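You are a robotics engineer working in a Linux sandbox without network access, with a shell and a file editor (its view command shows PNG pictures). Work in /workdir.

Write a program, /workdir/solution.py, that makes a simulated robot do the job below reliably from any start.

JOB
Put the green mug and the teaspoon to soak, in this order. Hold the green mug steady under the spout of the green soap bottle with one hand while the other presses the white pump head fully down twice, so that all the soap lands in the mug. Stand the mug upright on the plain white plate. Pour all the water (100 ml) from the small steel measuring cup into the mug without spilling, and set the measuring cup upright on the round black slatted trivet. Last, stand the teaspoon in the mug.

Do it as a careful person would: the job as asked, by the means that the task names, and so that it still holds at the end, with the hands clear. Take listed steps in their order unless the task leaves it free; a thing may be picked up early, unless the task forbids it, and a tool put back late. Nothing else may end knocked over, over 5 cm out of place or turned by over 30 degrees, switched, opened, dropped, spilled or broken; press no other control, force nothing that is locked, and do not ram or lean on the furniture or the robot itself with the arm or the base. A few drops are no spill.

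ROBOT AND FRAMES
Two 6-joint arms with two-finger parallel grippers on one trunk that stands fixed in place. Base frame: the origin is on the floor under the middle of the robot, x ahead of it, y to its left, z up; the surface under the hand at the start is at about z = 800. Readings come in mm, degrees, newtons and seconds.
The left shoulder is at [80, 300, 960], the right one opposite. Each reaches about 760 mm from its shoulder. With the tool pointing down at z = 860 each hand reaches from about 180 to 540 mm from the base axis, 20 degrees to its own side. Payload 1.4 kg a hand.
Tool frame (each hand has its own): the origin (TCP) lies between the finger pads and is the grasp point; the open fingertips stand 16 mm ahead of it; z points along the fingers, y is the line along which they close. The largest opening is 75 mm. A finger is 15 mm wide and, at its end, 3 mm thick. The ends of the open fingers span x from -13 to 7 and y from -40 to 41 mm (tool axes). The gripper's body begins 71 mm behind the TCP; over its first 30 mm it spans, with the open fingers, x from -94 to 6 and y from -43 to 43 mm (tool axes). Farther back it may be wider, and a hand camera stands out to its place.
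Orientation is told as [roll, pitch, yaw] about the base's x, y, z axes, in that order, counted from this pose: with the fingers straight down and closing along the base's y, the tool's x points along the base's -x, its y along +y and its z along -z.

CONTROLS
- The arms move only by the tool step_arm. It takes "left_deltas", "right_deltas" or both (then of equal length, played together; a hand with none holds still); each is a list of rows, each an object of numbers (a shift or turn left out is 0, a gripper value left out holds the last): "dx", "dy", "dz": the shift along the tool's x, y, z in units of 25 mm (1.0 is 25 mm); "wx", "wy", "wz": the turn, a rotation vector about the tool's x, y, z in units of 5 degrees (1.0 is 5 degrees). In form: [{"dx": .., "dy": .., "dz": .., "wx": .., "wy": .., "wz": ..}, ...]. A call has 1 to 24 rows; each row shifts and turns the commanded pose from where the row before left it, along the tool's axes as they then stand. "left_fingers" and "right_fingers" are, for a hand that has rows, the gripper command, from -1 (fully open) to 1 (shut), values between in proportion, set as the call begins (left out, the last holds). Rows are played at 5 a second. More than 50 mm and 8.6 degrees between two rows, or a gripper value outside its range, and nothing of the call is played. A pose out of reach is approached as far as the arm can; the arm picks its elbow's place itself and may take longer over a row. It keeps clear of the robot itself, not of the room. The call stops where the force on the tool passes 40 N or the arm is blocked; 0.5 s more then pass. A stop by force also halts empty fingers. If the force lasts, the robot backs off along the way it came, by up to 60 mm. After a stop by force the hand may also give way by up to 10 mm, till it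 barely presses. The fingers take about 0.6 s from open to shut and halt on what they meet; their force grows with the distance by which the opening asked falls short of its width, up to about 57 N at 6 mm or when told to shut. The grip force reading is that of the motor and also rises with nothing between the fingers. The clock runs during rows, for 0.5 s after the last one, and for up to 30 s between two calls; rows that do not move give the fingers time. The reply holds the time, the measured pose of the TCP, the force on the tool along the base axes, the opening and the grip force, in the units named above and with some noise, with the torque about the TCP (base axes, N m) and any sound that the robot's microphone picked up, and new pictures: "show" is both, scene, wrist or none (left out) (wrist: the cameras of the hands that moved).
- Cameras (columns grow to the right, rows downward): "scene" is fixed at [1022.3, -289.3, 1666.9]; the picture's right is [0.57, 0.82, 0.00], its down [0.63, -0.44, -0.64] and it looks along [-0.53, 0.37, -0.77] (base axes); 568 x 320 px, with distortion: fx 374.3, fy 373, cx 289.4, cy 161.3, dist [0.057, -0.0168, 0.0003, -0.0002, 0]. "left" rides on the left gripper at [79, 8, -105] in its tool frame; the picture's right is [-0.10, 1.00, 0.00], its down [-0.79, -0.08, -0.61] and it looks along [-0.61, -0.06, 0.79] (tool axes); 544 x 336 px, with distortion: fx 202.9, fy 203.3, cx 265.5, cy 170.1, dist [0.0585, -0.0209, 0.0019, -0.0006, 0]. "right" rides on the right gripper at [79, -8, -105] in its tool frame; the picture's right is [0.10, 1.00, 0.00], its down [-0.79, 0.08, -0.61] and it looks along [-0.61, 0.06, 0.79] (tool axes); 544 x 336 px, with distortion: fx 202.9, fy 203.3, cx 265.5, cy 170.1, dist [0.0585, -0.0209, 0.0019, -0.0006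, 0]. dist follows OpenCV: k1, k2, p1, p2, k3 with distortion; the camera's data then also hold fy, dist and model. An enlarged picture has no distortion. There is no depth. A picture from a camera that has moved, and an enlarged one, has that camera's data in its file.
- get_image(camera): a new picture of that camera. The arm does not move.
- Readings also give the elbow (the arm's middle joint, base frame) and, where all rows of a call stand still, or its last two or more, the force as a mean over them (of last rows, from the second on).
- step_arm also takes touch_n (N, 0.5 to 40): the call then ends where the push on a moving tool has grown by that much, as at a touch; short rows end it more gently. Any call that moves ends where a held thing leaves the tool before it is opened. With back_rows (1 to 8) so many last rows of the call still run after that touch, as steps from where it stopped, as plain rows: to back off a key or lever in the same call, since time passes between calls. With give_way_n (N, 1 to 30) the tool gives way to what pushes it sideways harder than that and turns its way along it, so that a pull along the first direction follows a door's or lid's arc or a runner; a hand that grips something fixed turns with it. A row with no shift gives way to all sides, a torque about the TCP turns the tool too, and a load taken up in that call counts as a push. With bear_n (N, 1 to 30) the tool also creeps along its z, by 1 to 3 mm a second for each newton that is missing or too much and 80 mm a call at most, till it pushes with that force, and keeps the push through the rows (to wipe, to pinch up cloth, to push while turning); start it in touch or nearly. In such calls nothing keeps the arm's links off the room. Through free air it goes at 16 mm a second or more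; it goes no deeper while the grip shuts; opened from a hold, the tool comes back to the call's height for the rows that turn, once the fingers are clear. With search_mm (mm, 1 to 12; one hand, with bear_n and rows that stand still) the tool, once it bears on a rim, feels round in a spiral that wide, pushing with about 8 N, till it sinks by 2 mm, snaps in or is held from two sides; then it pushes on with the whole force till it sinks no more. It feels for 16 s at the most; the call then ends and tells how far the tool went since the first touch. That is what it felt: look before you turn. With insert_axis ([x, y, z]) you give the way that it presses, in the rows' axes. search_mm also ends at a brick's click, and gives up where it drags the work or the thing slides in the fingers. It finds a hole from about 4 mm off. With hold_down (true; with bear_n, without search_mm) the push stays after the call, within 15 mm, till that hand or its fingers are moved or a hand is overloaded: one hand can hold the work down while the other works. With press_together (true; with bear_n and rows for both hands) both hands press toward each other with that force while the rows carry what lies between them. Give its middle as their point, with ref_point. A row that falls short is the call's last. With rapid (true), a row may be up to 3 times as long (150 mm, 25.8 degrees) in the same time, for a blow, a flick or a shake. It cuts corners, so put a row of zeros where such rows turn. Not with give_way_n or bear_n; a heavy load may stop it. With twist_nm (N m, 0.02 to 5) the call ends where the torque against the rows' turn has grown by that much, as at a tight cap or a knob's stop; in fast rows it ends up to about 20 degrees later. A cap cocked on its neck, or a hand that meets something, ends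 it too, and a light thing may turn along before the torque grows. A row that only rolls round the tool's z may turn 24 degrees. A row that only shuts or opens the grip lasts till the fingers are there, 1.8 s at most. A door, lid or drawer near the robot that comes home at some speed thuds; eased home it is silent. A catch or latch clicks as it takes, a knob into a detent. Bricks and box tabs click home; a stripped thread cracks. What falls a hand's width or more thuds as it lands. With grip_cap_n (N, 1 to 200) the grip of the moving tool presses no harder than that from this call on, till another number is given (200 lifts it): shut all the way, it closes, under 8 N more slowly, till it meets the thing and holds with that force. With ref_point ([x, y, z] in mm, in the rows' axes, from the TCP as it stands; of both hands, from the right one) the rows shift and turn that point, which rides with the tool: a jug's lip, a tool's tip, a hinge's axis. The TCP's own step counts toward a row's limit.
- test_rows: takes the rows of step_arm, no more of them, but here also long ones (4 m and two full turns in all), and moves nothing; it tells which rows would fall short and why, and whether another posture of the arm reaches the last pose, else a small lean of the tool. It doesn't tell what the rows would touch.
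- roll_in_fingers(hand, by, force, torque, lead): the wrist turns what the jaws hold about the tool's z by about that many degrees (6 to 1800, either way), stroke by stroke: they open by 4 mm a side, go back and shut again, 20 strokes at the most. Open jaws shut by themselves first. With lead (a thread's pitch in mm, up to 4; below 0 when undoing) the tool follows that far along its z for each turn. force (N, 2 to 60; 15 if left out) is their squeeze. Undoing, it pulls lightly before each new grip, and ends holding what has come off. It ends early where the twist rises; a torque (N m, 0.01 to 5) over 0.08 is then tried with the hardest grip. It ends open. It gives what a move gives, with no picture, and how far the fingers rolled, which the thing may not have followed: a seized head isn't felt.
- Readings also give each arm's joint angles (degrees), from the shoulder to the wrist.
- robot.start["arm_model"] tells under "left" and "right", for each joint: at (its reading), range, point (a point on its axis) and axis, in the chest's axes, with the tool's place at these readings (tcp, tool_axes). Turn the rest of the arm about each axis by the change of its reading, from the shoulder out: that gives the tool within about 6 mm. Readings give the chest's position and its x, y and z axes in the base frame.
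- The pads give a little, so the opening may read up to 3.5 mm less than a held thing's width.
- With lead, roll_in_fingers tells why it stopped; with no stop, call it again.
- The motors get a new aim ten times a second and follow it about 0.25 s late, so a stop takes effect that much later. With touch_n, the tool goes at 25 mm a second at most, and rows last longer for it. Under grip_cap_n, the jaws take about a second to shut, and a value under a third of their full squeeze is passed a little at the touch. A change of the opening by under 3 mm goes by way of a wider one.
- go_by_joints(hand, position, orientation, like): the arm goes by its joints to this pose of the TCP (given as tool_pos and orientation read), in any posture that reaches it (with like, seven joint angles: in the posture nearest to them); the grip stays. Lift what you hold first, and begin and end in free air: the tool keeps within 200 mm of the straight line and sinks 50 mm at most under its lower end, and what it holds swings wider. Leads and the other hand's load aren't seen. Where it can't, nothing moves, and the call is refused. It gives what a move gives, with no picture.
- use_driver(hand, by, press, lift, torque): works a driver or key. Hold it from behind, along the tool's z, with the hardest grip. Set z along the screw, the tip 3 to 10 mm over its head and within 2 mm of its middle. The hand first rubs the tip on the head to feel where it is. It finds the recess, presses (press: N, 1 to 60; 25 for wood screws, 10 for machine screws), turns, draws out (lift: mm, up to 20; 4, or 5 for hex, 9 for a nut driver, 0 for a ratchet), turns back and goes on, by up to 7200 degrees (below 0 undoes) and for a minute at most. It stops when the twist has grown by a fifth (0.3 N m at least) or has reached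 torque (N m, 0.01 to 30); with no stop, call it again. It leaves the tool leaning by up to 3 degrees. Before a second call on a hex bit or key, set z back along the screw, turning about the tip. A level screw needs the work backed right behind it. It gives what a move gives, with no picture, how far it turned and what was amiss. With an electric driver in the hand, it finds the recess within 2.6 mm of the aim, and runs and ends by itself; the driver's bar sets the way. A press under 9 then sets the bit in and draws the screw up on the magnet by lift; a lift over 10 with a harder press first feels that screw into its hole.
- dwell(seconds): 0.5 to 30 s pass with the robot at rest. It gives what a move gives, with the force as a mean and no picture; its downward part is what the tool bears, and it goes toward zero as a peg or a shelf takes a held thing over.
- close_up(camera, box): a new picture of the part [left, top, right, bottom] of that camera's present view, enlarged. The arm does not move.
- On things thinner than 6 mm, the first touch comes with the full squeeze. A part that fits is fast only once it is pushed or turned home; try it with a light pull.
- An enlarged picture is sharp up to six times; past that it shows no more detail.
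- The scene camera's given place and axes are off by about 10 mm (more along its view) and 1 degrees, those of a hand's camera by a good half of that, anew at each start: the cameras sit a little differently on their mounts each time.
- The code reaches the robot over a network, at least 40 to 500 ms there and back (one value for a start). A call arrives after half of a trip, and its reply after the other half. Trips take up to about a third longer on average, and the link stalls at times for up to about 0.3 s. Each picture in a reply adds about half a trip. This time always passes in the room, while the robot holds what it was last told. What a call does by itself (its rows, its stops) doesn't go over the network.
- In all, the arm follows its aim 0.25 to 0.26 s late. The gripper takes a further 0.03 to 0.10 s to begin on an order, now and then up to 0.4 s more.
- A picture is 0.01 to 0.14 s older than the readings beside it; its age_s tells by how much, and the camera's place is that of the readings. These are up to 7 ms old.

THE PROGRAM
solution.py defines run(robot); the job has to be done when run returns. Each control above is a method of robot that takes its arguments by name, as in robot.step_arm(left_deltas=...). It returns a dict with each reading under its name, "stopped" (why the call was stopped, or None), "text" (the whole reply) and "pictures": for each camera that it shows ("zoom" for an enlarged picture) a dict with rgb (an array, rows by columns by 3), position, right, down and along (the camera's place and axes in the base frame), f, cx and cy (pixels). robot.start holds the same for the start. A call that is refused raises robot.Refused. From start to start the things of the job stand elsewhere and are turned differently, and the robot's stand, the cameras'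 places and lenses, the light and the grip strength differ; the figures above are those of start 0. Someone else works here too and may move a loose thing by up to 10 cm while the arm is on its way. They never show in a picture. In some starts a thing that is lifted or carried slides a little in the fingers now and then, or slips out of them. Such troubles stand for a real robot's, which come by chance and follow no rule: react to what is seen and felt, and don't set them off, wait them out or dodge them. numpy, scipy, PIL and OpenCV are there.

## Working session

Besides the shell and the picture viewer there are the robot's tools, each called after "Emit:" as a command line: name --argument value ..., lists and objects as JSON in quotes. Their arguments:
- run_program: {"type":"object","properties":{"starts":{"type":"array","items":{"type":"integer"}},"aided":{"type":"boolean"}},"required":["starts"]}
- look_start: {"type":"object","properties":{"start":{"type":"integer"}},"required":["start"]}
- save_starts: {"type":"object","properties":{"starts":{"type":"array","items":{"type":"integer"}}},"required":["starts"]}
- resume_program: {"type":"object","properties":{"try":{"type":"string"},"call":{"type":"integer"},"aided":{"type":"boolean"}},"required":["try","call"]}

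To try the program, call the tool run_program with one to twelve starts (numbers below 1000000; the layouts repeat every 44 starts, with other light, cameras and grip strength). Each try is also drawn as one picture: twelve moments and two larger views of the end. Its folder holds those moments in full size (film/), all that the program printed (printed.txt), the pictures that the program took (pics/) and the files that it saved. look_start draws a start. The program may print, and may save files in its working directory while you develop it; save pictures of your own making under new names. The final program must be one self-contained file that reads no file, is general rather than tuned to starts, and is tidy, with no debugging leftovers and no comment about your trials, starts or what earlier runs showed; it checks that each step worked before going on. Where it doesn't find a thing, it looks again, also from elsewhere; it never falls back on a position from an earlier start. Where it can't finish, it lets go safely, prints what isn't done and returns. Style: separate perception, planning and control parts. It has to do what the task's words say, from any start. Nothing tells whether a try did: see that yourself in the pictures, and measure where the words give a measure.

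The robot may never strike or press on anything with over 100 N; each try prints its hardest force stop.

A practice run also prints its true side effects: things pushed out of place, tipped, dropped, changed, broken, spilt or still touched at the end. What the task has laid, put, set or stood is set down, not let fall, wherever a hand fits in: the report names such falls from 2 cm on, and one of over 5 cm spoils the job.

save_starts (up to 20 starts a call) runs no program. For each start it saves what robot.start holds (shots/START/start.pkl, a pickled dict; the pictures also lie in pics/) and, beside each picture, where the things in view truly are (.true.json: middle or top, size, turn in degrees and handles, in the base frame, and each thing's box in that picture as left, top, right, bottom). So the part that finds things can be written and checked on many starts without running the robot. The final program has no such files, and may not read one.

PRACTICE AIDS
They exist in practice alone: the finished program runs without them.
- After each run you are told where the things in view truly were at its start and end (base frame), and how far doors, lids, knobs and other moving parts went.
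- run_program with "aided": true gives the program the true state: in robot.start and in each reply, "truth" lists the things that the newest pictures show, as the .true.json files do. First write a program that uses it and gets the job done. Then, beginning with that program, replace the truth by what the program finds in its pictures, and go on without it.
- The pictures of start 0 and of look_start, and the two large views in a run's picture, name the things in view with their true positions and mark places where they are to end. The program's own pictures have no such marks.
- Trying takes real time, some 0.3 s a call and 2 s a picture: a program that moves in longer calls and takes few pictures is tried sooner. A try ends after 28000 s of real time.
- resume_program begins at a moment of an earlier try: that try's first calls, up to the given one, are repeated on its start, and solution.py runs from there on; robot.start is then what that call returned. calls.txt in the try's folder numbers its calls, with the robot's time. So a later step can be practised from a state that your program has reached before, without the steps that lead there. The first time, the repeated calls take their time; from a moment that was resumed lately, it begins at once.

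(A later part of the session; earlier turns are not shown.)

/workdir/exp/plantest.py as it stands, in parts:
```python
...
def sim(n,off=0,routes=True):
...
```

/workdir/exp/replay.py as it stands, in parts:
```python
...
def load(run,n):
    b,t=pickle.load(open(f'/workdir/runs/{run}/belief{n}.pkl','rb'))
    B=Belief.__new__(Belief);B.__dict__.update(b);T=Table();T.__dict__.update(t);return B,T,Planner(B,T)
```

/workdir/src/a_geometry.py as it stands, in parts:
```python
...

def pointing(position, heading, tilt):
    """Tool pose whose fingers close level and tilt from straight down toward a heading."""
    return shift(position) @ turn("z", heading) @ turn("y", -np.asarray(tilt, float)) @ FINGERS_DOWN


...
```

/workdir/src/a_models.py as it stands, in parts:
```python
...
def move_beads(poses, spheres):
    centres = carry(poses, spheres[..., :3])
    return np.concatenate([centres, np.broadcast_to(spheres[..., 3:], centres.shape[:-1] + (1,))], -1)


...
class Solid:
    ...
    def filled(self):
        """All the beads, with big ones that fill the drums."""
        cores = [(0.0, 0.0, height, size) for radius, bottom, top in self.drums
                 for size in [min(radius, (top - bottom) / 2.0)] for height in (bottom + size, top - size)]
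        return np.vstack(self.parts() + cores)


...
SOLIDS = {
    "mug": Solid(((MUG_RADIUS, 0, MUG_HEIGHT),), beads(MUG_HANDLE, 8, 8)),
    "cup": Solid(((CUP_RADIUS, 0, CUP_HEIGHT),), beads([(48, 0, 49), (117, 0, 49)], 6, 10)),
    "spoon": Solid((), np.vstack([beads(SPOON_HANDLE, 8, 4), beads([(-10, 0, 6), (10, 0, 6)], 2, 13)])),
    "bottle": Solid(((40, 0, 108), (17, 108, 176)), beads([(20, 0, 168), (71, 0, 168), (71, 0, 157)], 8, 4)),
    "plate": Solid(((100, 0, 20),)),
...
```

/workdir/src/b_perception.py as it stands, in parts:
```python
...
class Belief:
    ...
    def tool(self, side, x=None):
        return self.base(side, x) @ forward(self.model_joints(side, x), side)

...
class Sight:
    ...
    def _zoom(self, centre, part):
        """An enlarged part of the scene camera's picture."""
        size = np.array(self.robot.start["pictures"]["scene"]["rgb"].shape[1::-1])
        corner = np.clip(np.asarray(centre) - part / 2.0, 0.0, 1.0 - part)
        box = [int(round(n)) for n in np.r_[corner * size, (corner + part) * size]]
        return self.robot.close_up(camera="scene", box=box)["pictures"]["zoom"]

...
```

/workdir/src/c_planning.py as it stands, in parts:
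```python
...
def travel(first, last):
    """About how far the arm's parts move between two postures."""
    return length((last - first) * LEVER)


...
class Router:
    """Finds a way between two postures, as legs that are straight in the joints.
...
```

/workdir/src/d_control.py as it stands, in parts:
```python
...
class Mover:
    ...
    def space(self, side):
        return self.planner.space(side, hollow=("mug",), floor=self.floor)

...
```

```bash
cd /workdir; grep -E "PICK|BROUGHT|TROUBLE|route" runs/052_start221/log.txt | sed -E 's/ +/ /g' | awk '$1>260' | cut -c1-140 | head -24; echo; grep -E "PICK|BROUGHT|TROUBLE|route|have roll|check.*mug err" runs/052_start215/log.txt | sed -E 's/ +/ /g' | awk '$1>95' | cut -c1-130 | head -60
```

```text
 270.9 BROUGHT mug Station ('plate',) 6 0.0
 296.3 route right 2 m26 gaps [20.8 25.5] to [ 65.2 42.4 66. 78.7 -26. -108.6]
 306.3 PICK cup right 2 [4.2 inf inf] [ 0. 0. -0.]
 326.5 route right 2 m26 gaps [42.9 24. ] to [ -6.5 1.8 106. 67.9 -32.3 -86.9]
 338.5 BROUGHT cup PourStation ('mug',) 542 0.9
 372.2 route right 3 m26 gaps [24.1 48.3] to [ 14.5 58.7 32.5 58.1 -5. -11.7]
 387.9 BROUGHT cup Station ('trivet',) 108 2.2
 410.8 route right 2 m26 gaps [23.8 60. ] to [-39. -33.7 100.5 68.2 2.9 2.9]
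 420.4 route left 1 m26 gaps [60. 40.6] to [-20.3 58.4 44.2 55.8 -21.2 -43.8]
 429.0 PICK spoon left 6 [5.3 5.3 5.6] [ 0. 0. -0.]
 455.1 route left 1 m26 gaps [42.5 43. ] to [-42.9 13.2 117.2 27.5 -21.7 -43.5]
 461.7 BROUGHT spoon Station () 1 5.0
 477.8 route left 1 m26 gaps [46.7 60. ] to [ 39. -33.7 100.5 68.2 -2.9 -2.9]
 487.6 route right 1 m26 gaps [60. 42.3] to [59.2 43.6 70. 63.3 0.3 33.1]
 496.8 PICK spoon right 8 [2. 2.7 3.4] [0. 0. 0.]
 522.1 route right 2 m26 gaps [40.5 33. ] to [-60. -21.7 137.4 0.6 61.2 30.8]
 537.1 BROUGHT spoon Station ('mug', 'plate') 37 1.4
 567.9 route right 1 m26 gaps [60. 60.] to [-39. -33.7 100.5 68.2 2.9 2.9]

 104.8 route right 2 m26 gaps [60. 21.1] to [ 50.8 -4.1 123.7 61.4 -31.9 -92.9]
 111.7 check right {'mug': True} | mug err[-3 2 0] y-1 tilt 0/0
 115.1 PICK mug right 0 [2.7 3.4 3.4] [-0. -0. -0.]
 116.2 check right {'mug': True} | mug err[-3 2 0] y0 tilt 0/0
 120.0 check right {'mug': True} | mug err[-3 2 0] y0 tilt 0/0
 125.8 check right {'mug': True} | mug err[-4 2 0] y0 tilt 0/0
 135.9 check right {'mug': True} | mug err[-5 2 -1] y0 tilt 19/19
 151.4 TROUBLE the mug slid in the fingers
 154.8 route right 1 m26 gaps [60. 21.2] to [ 57.2 -4.4 123.7 64.3 -31.9 -98.9]
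 164.4 PICK mug right 0 [3.3 3.4 3.5] [0. 0. 0.]
 165.5 check right {'mug': True} | mug err[-4 1 0] y0 tilt 0/0
 169.4 check right {'mug': True} | mug err[-4 1 0] y0 tilt 0/0
 175.3 check right {'mug': True} | mug err[-3 2 1] y0 tilt 0/0
 185.5 check right {'mug': True} | mug err[-5 2 -3] y-1 tilt 20/21
 200.9 TROUBLE the mug slid in the fingers
 213.8 route right 2 m26 gaps [60. 33.4] to [ 7. -14.4 137.7 35.5 55.2 62.5]
 221.3 check right {'mug': True} | mug err[-2 2 1] y0 tilt 0/0
 226.4 PICK mug right 49 [3.4 3.5 3.5] [-0. -0. 0.]
 227.5 check right {'mug': True} | mug err[-3 2 1] y0 tilt 0/0
 231.3 check right {'mug': True} | mug err[-3 2 1] y1 tilt 0/0
 237.4 check right {'mug': True} | mug err[-3 2 1] y0 tilt 0/0
 249.4 check right {'mug': True} | mug err[-3 2 0] y-1 tilt 1/1
 249.4 route right 2 m26 gaps [36.5 22.8] to [ 12. -18.4 152.3 -11. -2.3 -4.6]
 262.6 BROUGHT mug SoapStation () 21 2.8
 263.7 check right {'mug': True, 'bottle': True} | mug err[-2 2 0] y0 tilt 0/1 | bottle err[-1 0 0] y0 tilt 0/0
 268.5 check right {'mug': True, 'bottle': True} | mug err[-1 2 1] y0 tilt 0/1 | bottle err[-1 0 0] y0 tilt 0/0
 272.6 route left 1 m26 gaps [60. 24.3] to [-46.9 40. 67.4 6.8 -12.4 -3.3]
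 280.9 check left {'mug': True, 'bottle': True} | mug err[-1 0 1] y0 tilt 0/1 | bottle err[-1 0 0] y0 tilt 0/0
 284.8 check left {'mug': True, 'bottle': True} | mug err[0 0 2] y0 tilt 1/1 | bottle err[-1 -1 0] y0 tilt 0/0
 288.9 check right {'mug': True, 'bottle': True} | mug err[-1 1 1] y0 tilt 1/1 | bottle err[-1 0 0] y0 tilt 0/0
 304.9 check left {'mug': True, 'bottle': True} | mug err[0 1 1] y0 tilt 1/1 | bottle err[-1 -1 0] y0 tilt 0/0
 313.3 check left {'mug': True, 'bottle': True} | mug err[0 0 1] y0 tilt 1/1 | bottle err[-1 -1 0] y0 tilt 0/0
 320.4 check right {'mug': True, 'bottle': True} | mug err[0 0 1] y0 tilt 1/1 | bottle err[-1 -1 0] y0 tilt 0/0
 338.6 route left 1 m26 gaps [24.5 60. ] to [ 39. -33.7 100.5 68.2 -2.9 -2.9]
 347.8 route right 2 m26 gaps [20.4 36.7] to [-54.4 -4.8 129.8 21.6 50.5 47.6]
 358.9 BROUGHT mug Station ('plate',) 5 0.0
 360.0 check right {'mug': True, 'plate': True} | mug err[-3 0 2] y0 tilt 1/2 | plate err[-4 -1 0] y0 tilt 0/0
 364.3 check right {'mug': True, 'plate': True} | mug err[-3 0 2] y0 tilt 2/2 | plate err[-3 -1 0] y0 tilt 0/0
 378.2 route right 1 m26 gaps [31.6 60. ] to [-39. -33.7 100.5 68.2 2.9 2.9]
 384.6 route left 1 m26 gaps [60. 26.2] to [-43.4 36.3 77.5 44.2 17.4 40.4]
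 393.2 PICK cup left 10 [3.5 3.5 3.7] [-0. 0. 0.]
 411.9 route left 1 m26 gaps [50.5 50. ] to [-41.7 10.7 113.5 40.9 -25.6 -57.2]
 421.3 BROUGHT cup Station () 329 3.1
 439.4 route left 1 m26 gaps [26.3 60. ] to [ 39. -33.7 100.5 68.2 -2.9 -2.9]
 449.1 route right 2 m26 gaps [60. 27.3] to [ 49.9 7.6 129.3 -4. 19.5 15.1]
 459.7 PICK cup right 4 [0.1 0.5 0.5] [-0. 0. 0.]
 478.3 route right 2 m26 gaps [50.6 24. ] to [ 6.8 -11.7 123.6 54.6 -47.8 -71.9]
 489.6 check right {'mug': True} | mug err[-3 1 1] y0 tilt 0/0
 493.6 BROUGHT cup PourStation ('mug',) 537 0.1
 494.7 check right {'cup': True, 'mug': True} | cup err[-3 1 0] y-1 tilt 1/1 | mug err[-3 1 1] y0 tilt 0/0
 499.9 check right {'cup': True, 'mug': True} | cup err[-3 1 0] y-1 tilt 0/1 | mug err[-3 0 0] y0 tilt 0/0
 505.6 check right {'cup': True, 'mug': True} | cup err[-3 0 1] y-1 tilt 21/22 | mug err[-3 0 0] y0 tilt 0/0
 527.9 route right 2 m26 gaps [24. 51.1] to [ 26.8 42.8 72.6 23.3 -31.6 -32. ]
 539.5 BROUGHT cup Station ('trivet',) 11 0.0
 561.4 route right 2 m26 gaps [19.4 43.1] to [41.6 57.2 52.4 33. 24.4 27.5]
 571.1 PICK spoon right 15 [2.3 3.5 inf] [ 0. 0. -10.]
 595.2 route right 2 m26 gaps [37.3 33. ] to [ -9.3 -2.2 105.5 68.8 -35. 97.1]
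 608.0 check right {'mug': False} | mug err[-3 0 0] y0 tilt 0/0
 611.7 BROUGHT spoon Station ('mug', 'plate') 252 0.8
 612.8 check right {'spoon': True, 'mug': True} | spoon err[-3 0 -2] y4 tilt 77/78 | mug err[-3 0 0] y0 tilt 0/0
```

```bash
cd /workdir; grep "have roll" runs/052_start215/log.txt; sed -n 40,60p exp/plantest.py; cd exp; cat > heights.py <<'E'
import plantest
from plantest import *
import sys
REC=[]
_r=Router.route
def r(s,a,b):
    t0=time.process_time();legs=_r(s,a,b)
    if legs and s.vessel_axis is not None:
        q=np.vstack(legs);h=move_beads(s.space.tool(q),s.load);h=(h[...,2]-h[...,3]).min(1)-800
        REC.append((len(s.load),h,travel(q[1:],q[:-1]),time.process_time()-t0,s.margin))
    return legs
Router.route=r
ALL=[]
for n in map(int,sys.argv[1:]):
    REC.clear();o=sim(n);ALL+=REC
    print(n,'!!' if '!!' in str(o) else '',' '.join('%s[%d>%d>%d L%d m%d %.0fs]'%('M' if k==len(SOLIDS['mug'].filled()) else 'c',h[0],h.max(),h[-1],d.sum(),m,t) for k,h,d,t,m in REC),flush=True)
for nm in('mug','cup'):
    A=[a for a in ALL if a[0]==len(SOLIDS[nm].filled())];h=np.concatenate([a[1][1:] for a in A]);d=np.concatenate([a[2] for a in A])
    print(nm,'total',int(d.sum()/len(sys.argv[1:])),'per layout over 75/110/150:',[int(d[h>x].sum()/len(sys.argv[1:])) for x in(75,110,150)])
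E
PYTHONPATH=../src:$PYTHONPATH timeout 570 python3 heights.py 0 1 3 7 12 24 29 33 37 39
```

```text
  90.0   have roll [ 263.5 -649.8] 0 True 
                B.joints[s]=PARK[s].copy()
    print(n,*out,'%.0fs'%(time.time()-t0),flush=True)
if __name__=='__main__':
    for n in map(int,sys.argv[2:]): sim(n,float(sys.argv[1]))
0 1 2 | mug L0(3.4)/1 do(2.8)/2 do(0.3)/2 | cup L4(4.2)/1 do(0.1)/2 do(4.0)/4 | spoon L16<24,0>(7.1)/1 lay(4.4)/1 L8<0,0>(1.4)/1 do(1.1)/2 16s
0  M[50>50>29 L70 m26 0s] M[29>56>56 L502 m26 0s] c[50>201>125 L760 m26 0s] c[125>218>67 L846 m26 0s]
1 1 2 | mug R0(3.3)/2 do(3.0)/3 do(0.0)/2 | cup R2(5.3)/1 do(1.1)/2 do(2.8)/3 | spoon L6<0,0>(5.4)/1 lay(5.3)/1 R14<0,0>(2.3)/1 do(2.0)/2 15s
1  M[49>135>29 L1256 m26 0s] M[29>81>56 L1212 m26 0s] c[50>154>125 L866 m26 0s] c[125>146>68 L1605 m26 0s]
3 1 1 | mug L1(2.3)/2 do(2.3)/2 do(0.0)/2 | cup L4(1.5)/1 do(0.5)/2 do(0.1)/3 | spoon L8<5,9>(3.9)/1 do(1.1)/2 10s
3  M[50>50>28 L594 m26 0s] M[28>57>56 L521 m26 0s] c[50>174>125 L1415 m26 0s] c[125>238>68 L891 m26 0s]
7 1 2 | mug R61(4.0)/1 do(3.3)/2 do(0.0)/2 | cup L8(6.4)/1 lay(5.9)/1 L5(2.8)/1 do(0.5)/2 do(1.9)/4 | spoon L18<11,9>(5.8)/1 lay(4.4)/2 L8<0,0>(1.4)/1 do(1.1)/2 11s
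7  M[49>49>28 L132 m26 0s] M[28>110>56 L1412 m26 0s] c[50>52>50 L396 m26 0s] c[49>147>125 L471 m26 0s] c[125>157>68 L1349 m26 0s]
12 1 1 | mug R29(3.5)/1 do(2.8)/2 do(0.0)/3 | cup L10(3.6)/1 lay(3.2)/1 R4(0.2)/2 do(0.1)/2 do(0.1)/3 | spoon R15<2,19>(4.3)/2 do(1.4)/2 16s
12  M[49>49>28 L1651 m26 0s] M[28>69>56 L616 m26 0s] c[50>50>50 L487 m26 0s] c[50>216>125 L937 m26 0s] c[125>322>68 L1426 m26 0s]
24 1 1 | mug R2(2.2)/2 do(2.2)/1 do(0.0)/3 | cup L4(0.5)/1 do(0.5)/2 do(0.0)/3 | spoon L9<0,0>(2.4)/1 do(2.1)/2 14s
24  M[49>49>28 L299 m14 1s] M[28>140>56 L1462 m26 1s] c[50>176>125 L716 m26 0s] c[125>237>68 L685 m26 0s]
29 1 1 | mug R72(4.0)/1 do(3.5)/2 do(0.0)/2 | cup L3(5.1)/1 lay(5.1)/1 R4(2.1)/2 do(0.2)/2 do(1.9)/3 | spoon R20<11,9>(6.4)/2 lay(4.7)/1 R8<0,0>(1.7)/1 do(1.4)/2 13s
29  M[49>68>29 L481 m26 0s] M[29>97>56 L896 m26 0s] c[49>49>49 L808 m26 0s] c[50>256>125 L1497 m26 0s] c[125>220>67 L1539 m26 0s]
33 1 1 | mug R13(3.5)/1 do(2.8)/1 do(0.0)/2 | cup L10(5.0)/1 lay(4.6)/1 R5(1.6)/1 do(0.2)/2 do(1.1)/3 | spoon R15<0,0>(2.1)/2 do(1.2)/3 11s
33  M[49>49>29 L439 m26 0s] M[29>133>56 L1164 m26 0s] c[50>50>50 L591 m26 0s] c[50>194>125 L911 m26 0s] c[125>236>68 L1395 m26 0s]
37 1 1 | mug R29(3.5)/1 do(2.8)/2 do(0.0)/2 | cup L1(4.6)/1 lay(4.4)/1 R5(1.4)/2 do(0.2)/2 do(0.9)/3 | spoon L2<0,0>(5.2)/1 lay(5.1)/1 R8<0,0>(2.1)/2 do(1.8)/2 13s
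37  M[49>49>28 L474 m26 0s] M[28>56>56 L627 m26 0s] c[50>61>50 L475 m26 0s] c[50>363>125 L1704 m26 0s] c[125>255>67 L1571 m26 0s]
39 1 1 | mug R0(2.7)/2 do(2.4)/3 do(0.0)/3 | cup L10(3.5)/1 lay(3.1)/1 R4(0.1)/2 do(0.1)/2 do(0.0)/2 | spoon R15<0,9>(2.4)/2 do(1.1)/2 12s
39  M[50>81>29 L1027 m26 0s] M[29>125>56 L1168 m26 0s] c[50>50>50 L346 m26 0s] c[50>290>125 L976 m26 0s] c[125>260>68 L788 m26 0s]
mug total 1601 per layout over 75/110/150: [383, 119, 0]
cup total 2546 per layout over 75/110/150: [2029, 1710, 1250]
```

```bash
cd /workdir; python3 - <<'E'
import glob,json,cv2,numpy as np
P='runs/051_start215/pics/'
crops=[]
for f in sorted(glob.glob(P+'*_zoom.json')):
    j=json.load(open(f));im=cv2.imread(f[:-5]+'.png')
    R=np.array([j['right'],j['down'],j['along']]);p=R@(np.array([270,-650,1030.])-j['position'])
    u,v=j['f']*p[:2]/p[2]+(j['cx'],j['cy']);s=j['f']/p[2]
    if 0<u<im.shape[1] and -20*s<v<im.shape[0]-20*s:
        M=np.array([[.8/s,0,80-u*.8/s],[0,.8/s,60-v*.8/s]]);c=cv2.warpAffine(im,M,(160,160));cv2.drawMarker(c,(80,60),(0,0,255),0,10);cv2.putText(c,f[-13:-10],(2,155),0,.5,(0,0,255));crops.append(c)
crops=crops[:24];crops+= [crops[0]*0]*(-len(crops)%8)
cv2.imwrite('view/roll.png',np.vstack([np.hstack(crops[i:i+8]) for i in range(0,len(crops),8)]))
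E
```

```text
(no output)
```

View /workdir/view/roll.png

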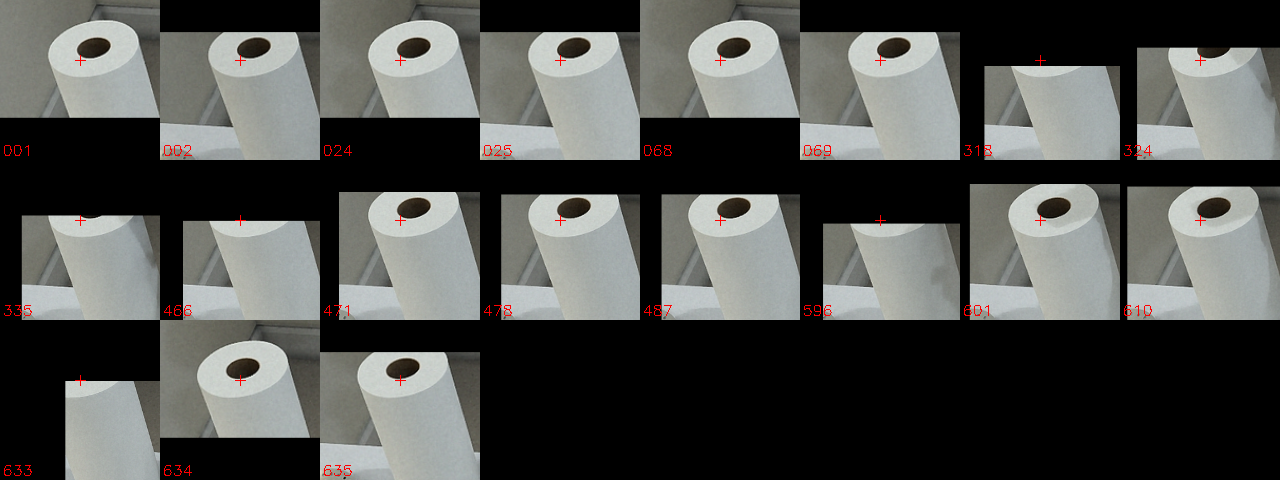

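```bash
cd /workdir; wc -l src/*.py
```

```text
   212 src/a_geometry.py
    93 src/a_models.py
   711 src/b_perception.py
   599 src/c_planning.py
   231 src/d_control.py
   567 src/e_job.py
  2413 total
```

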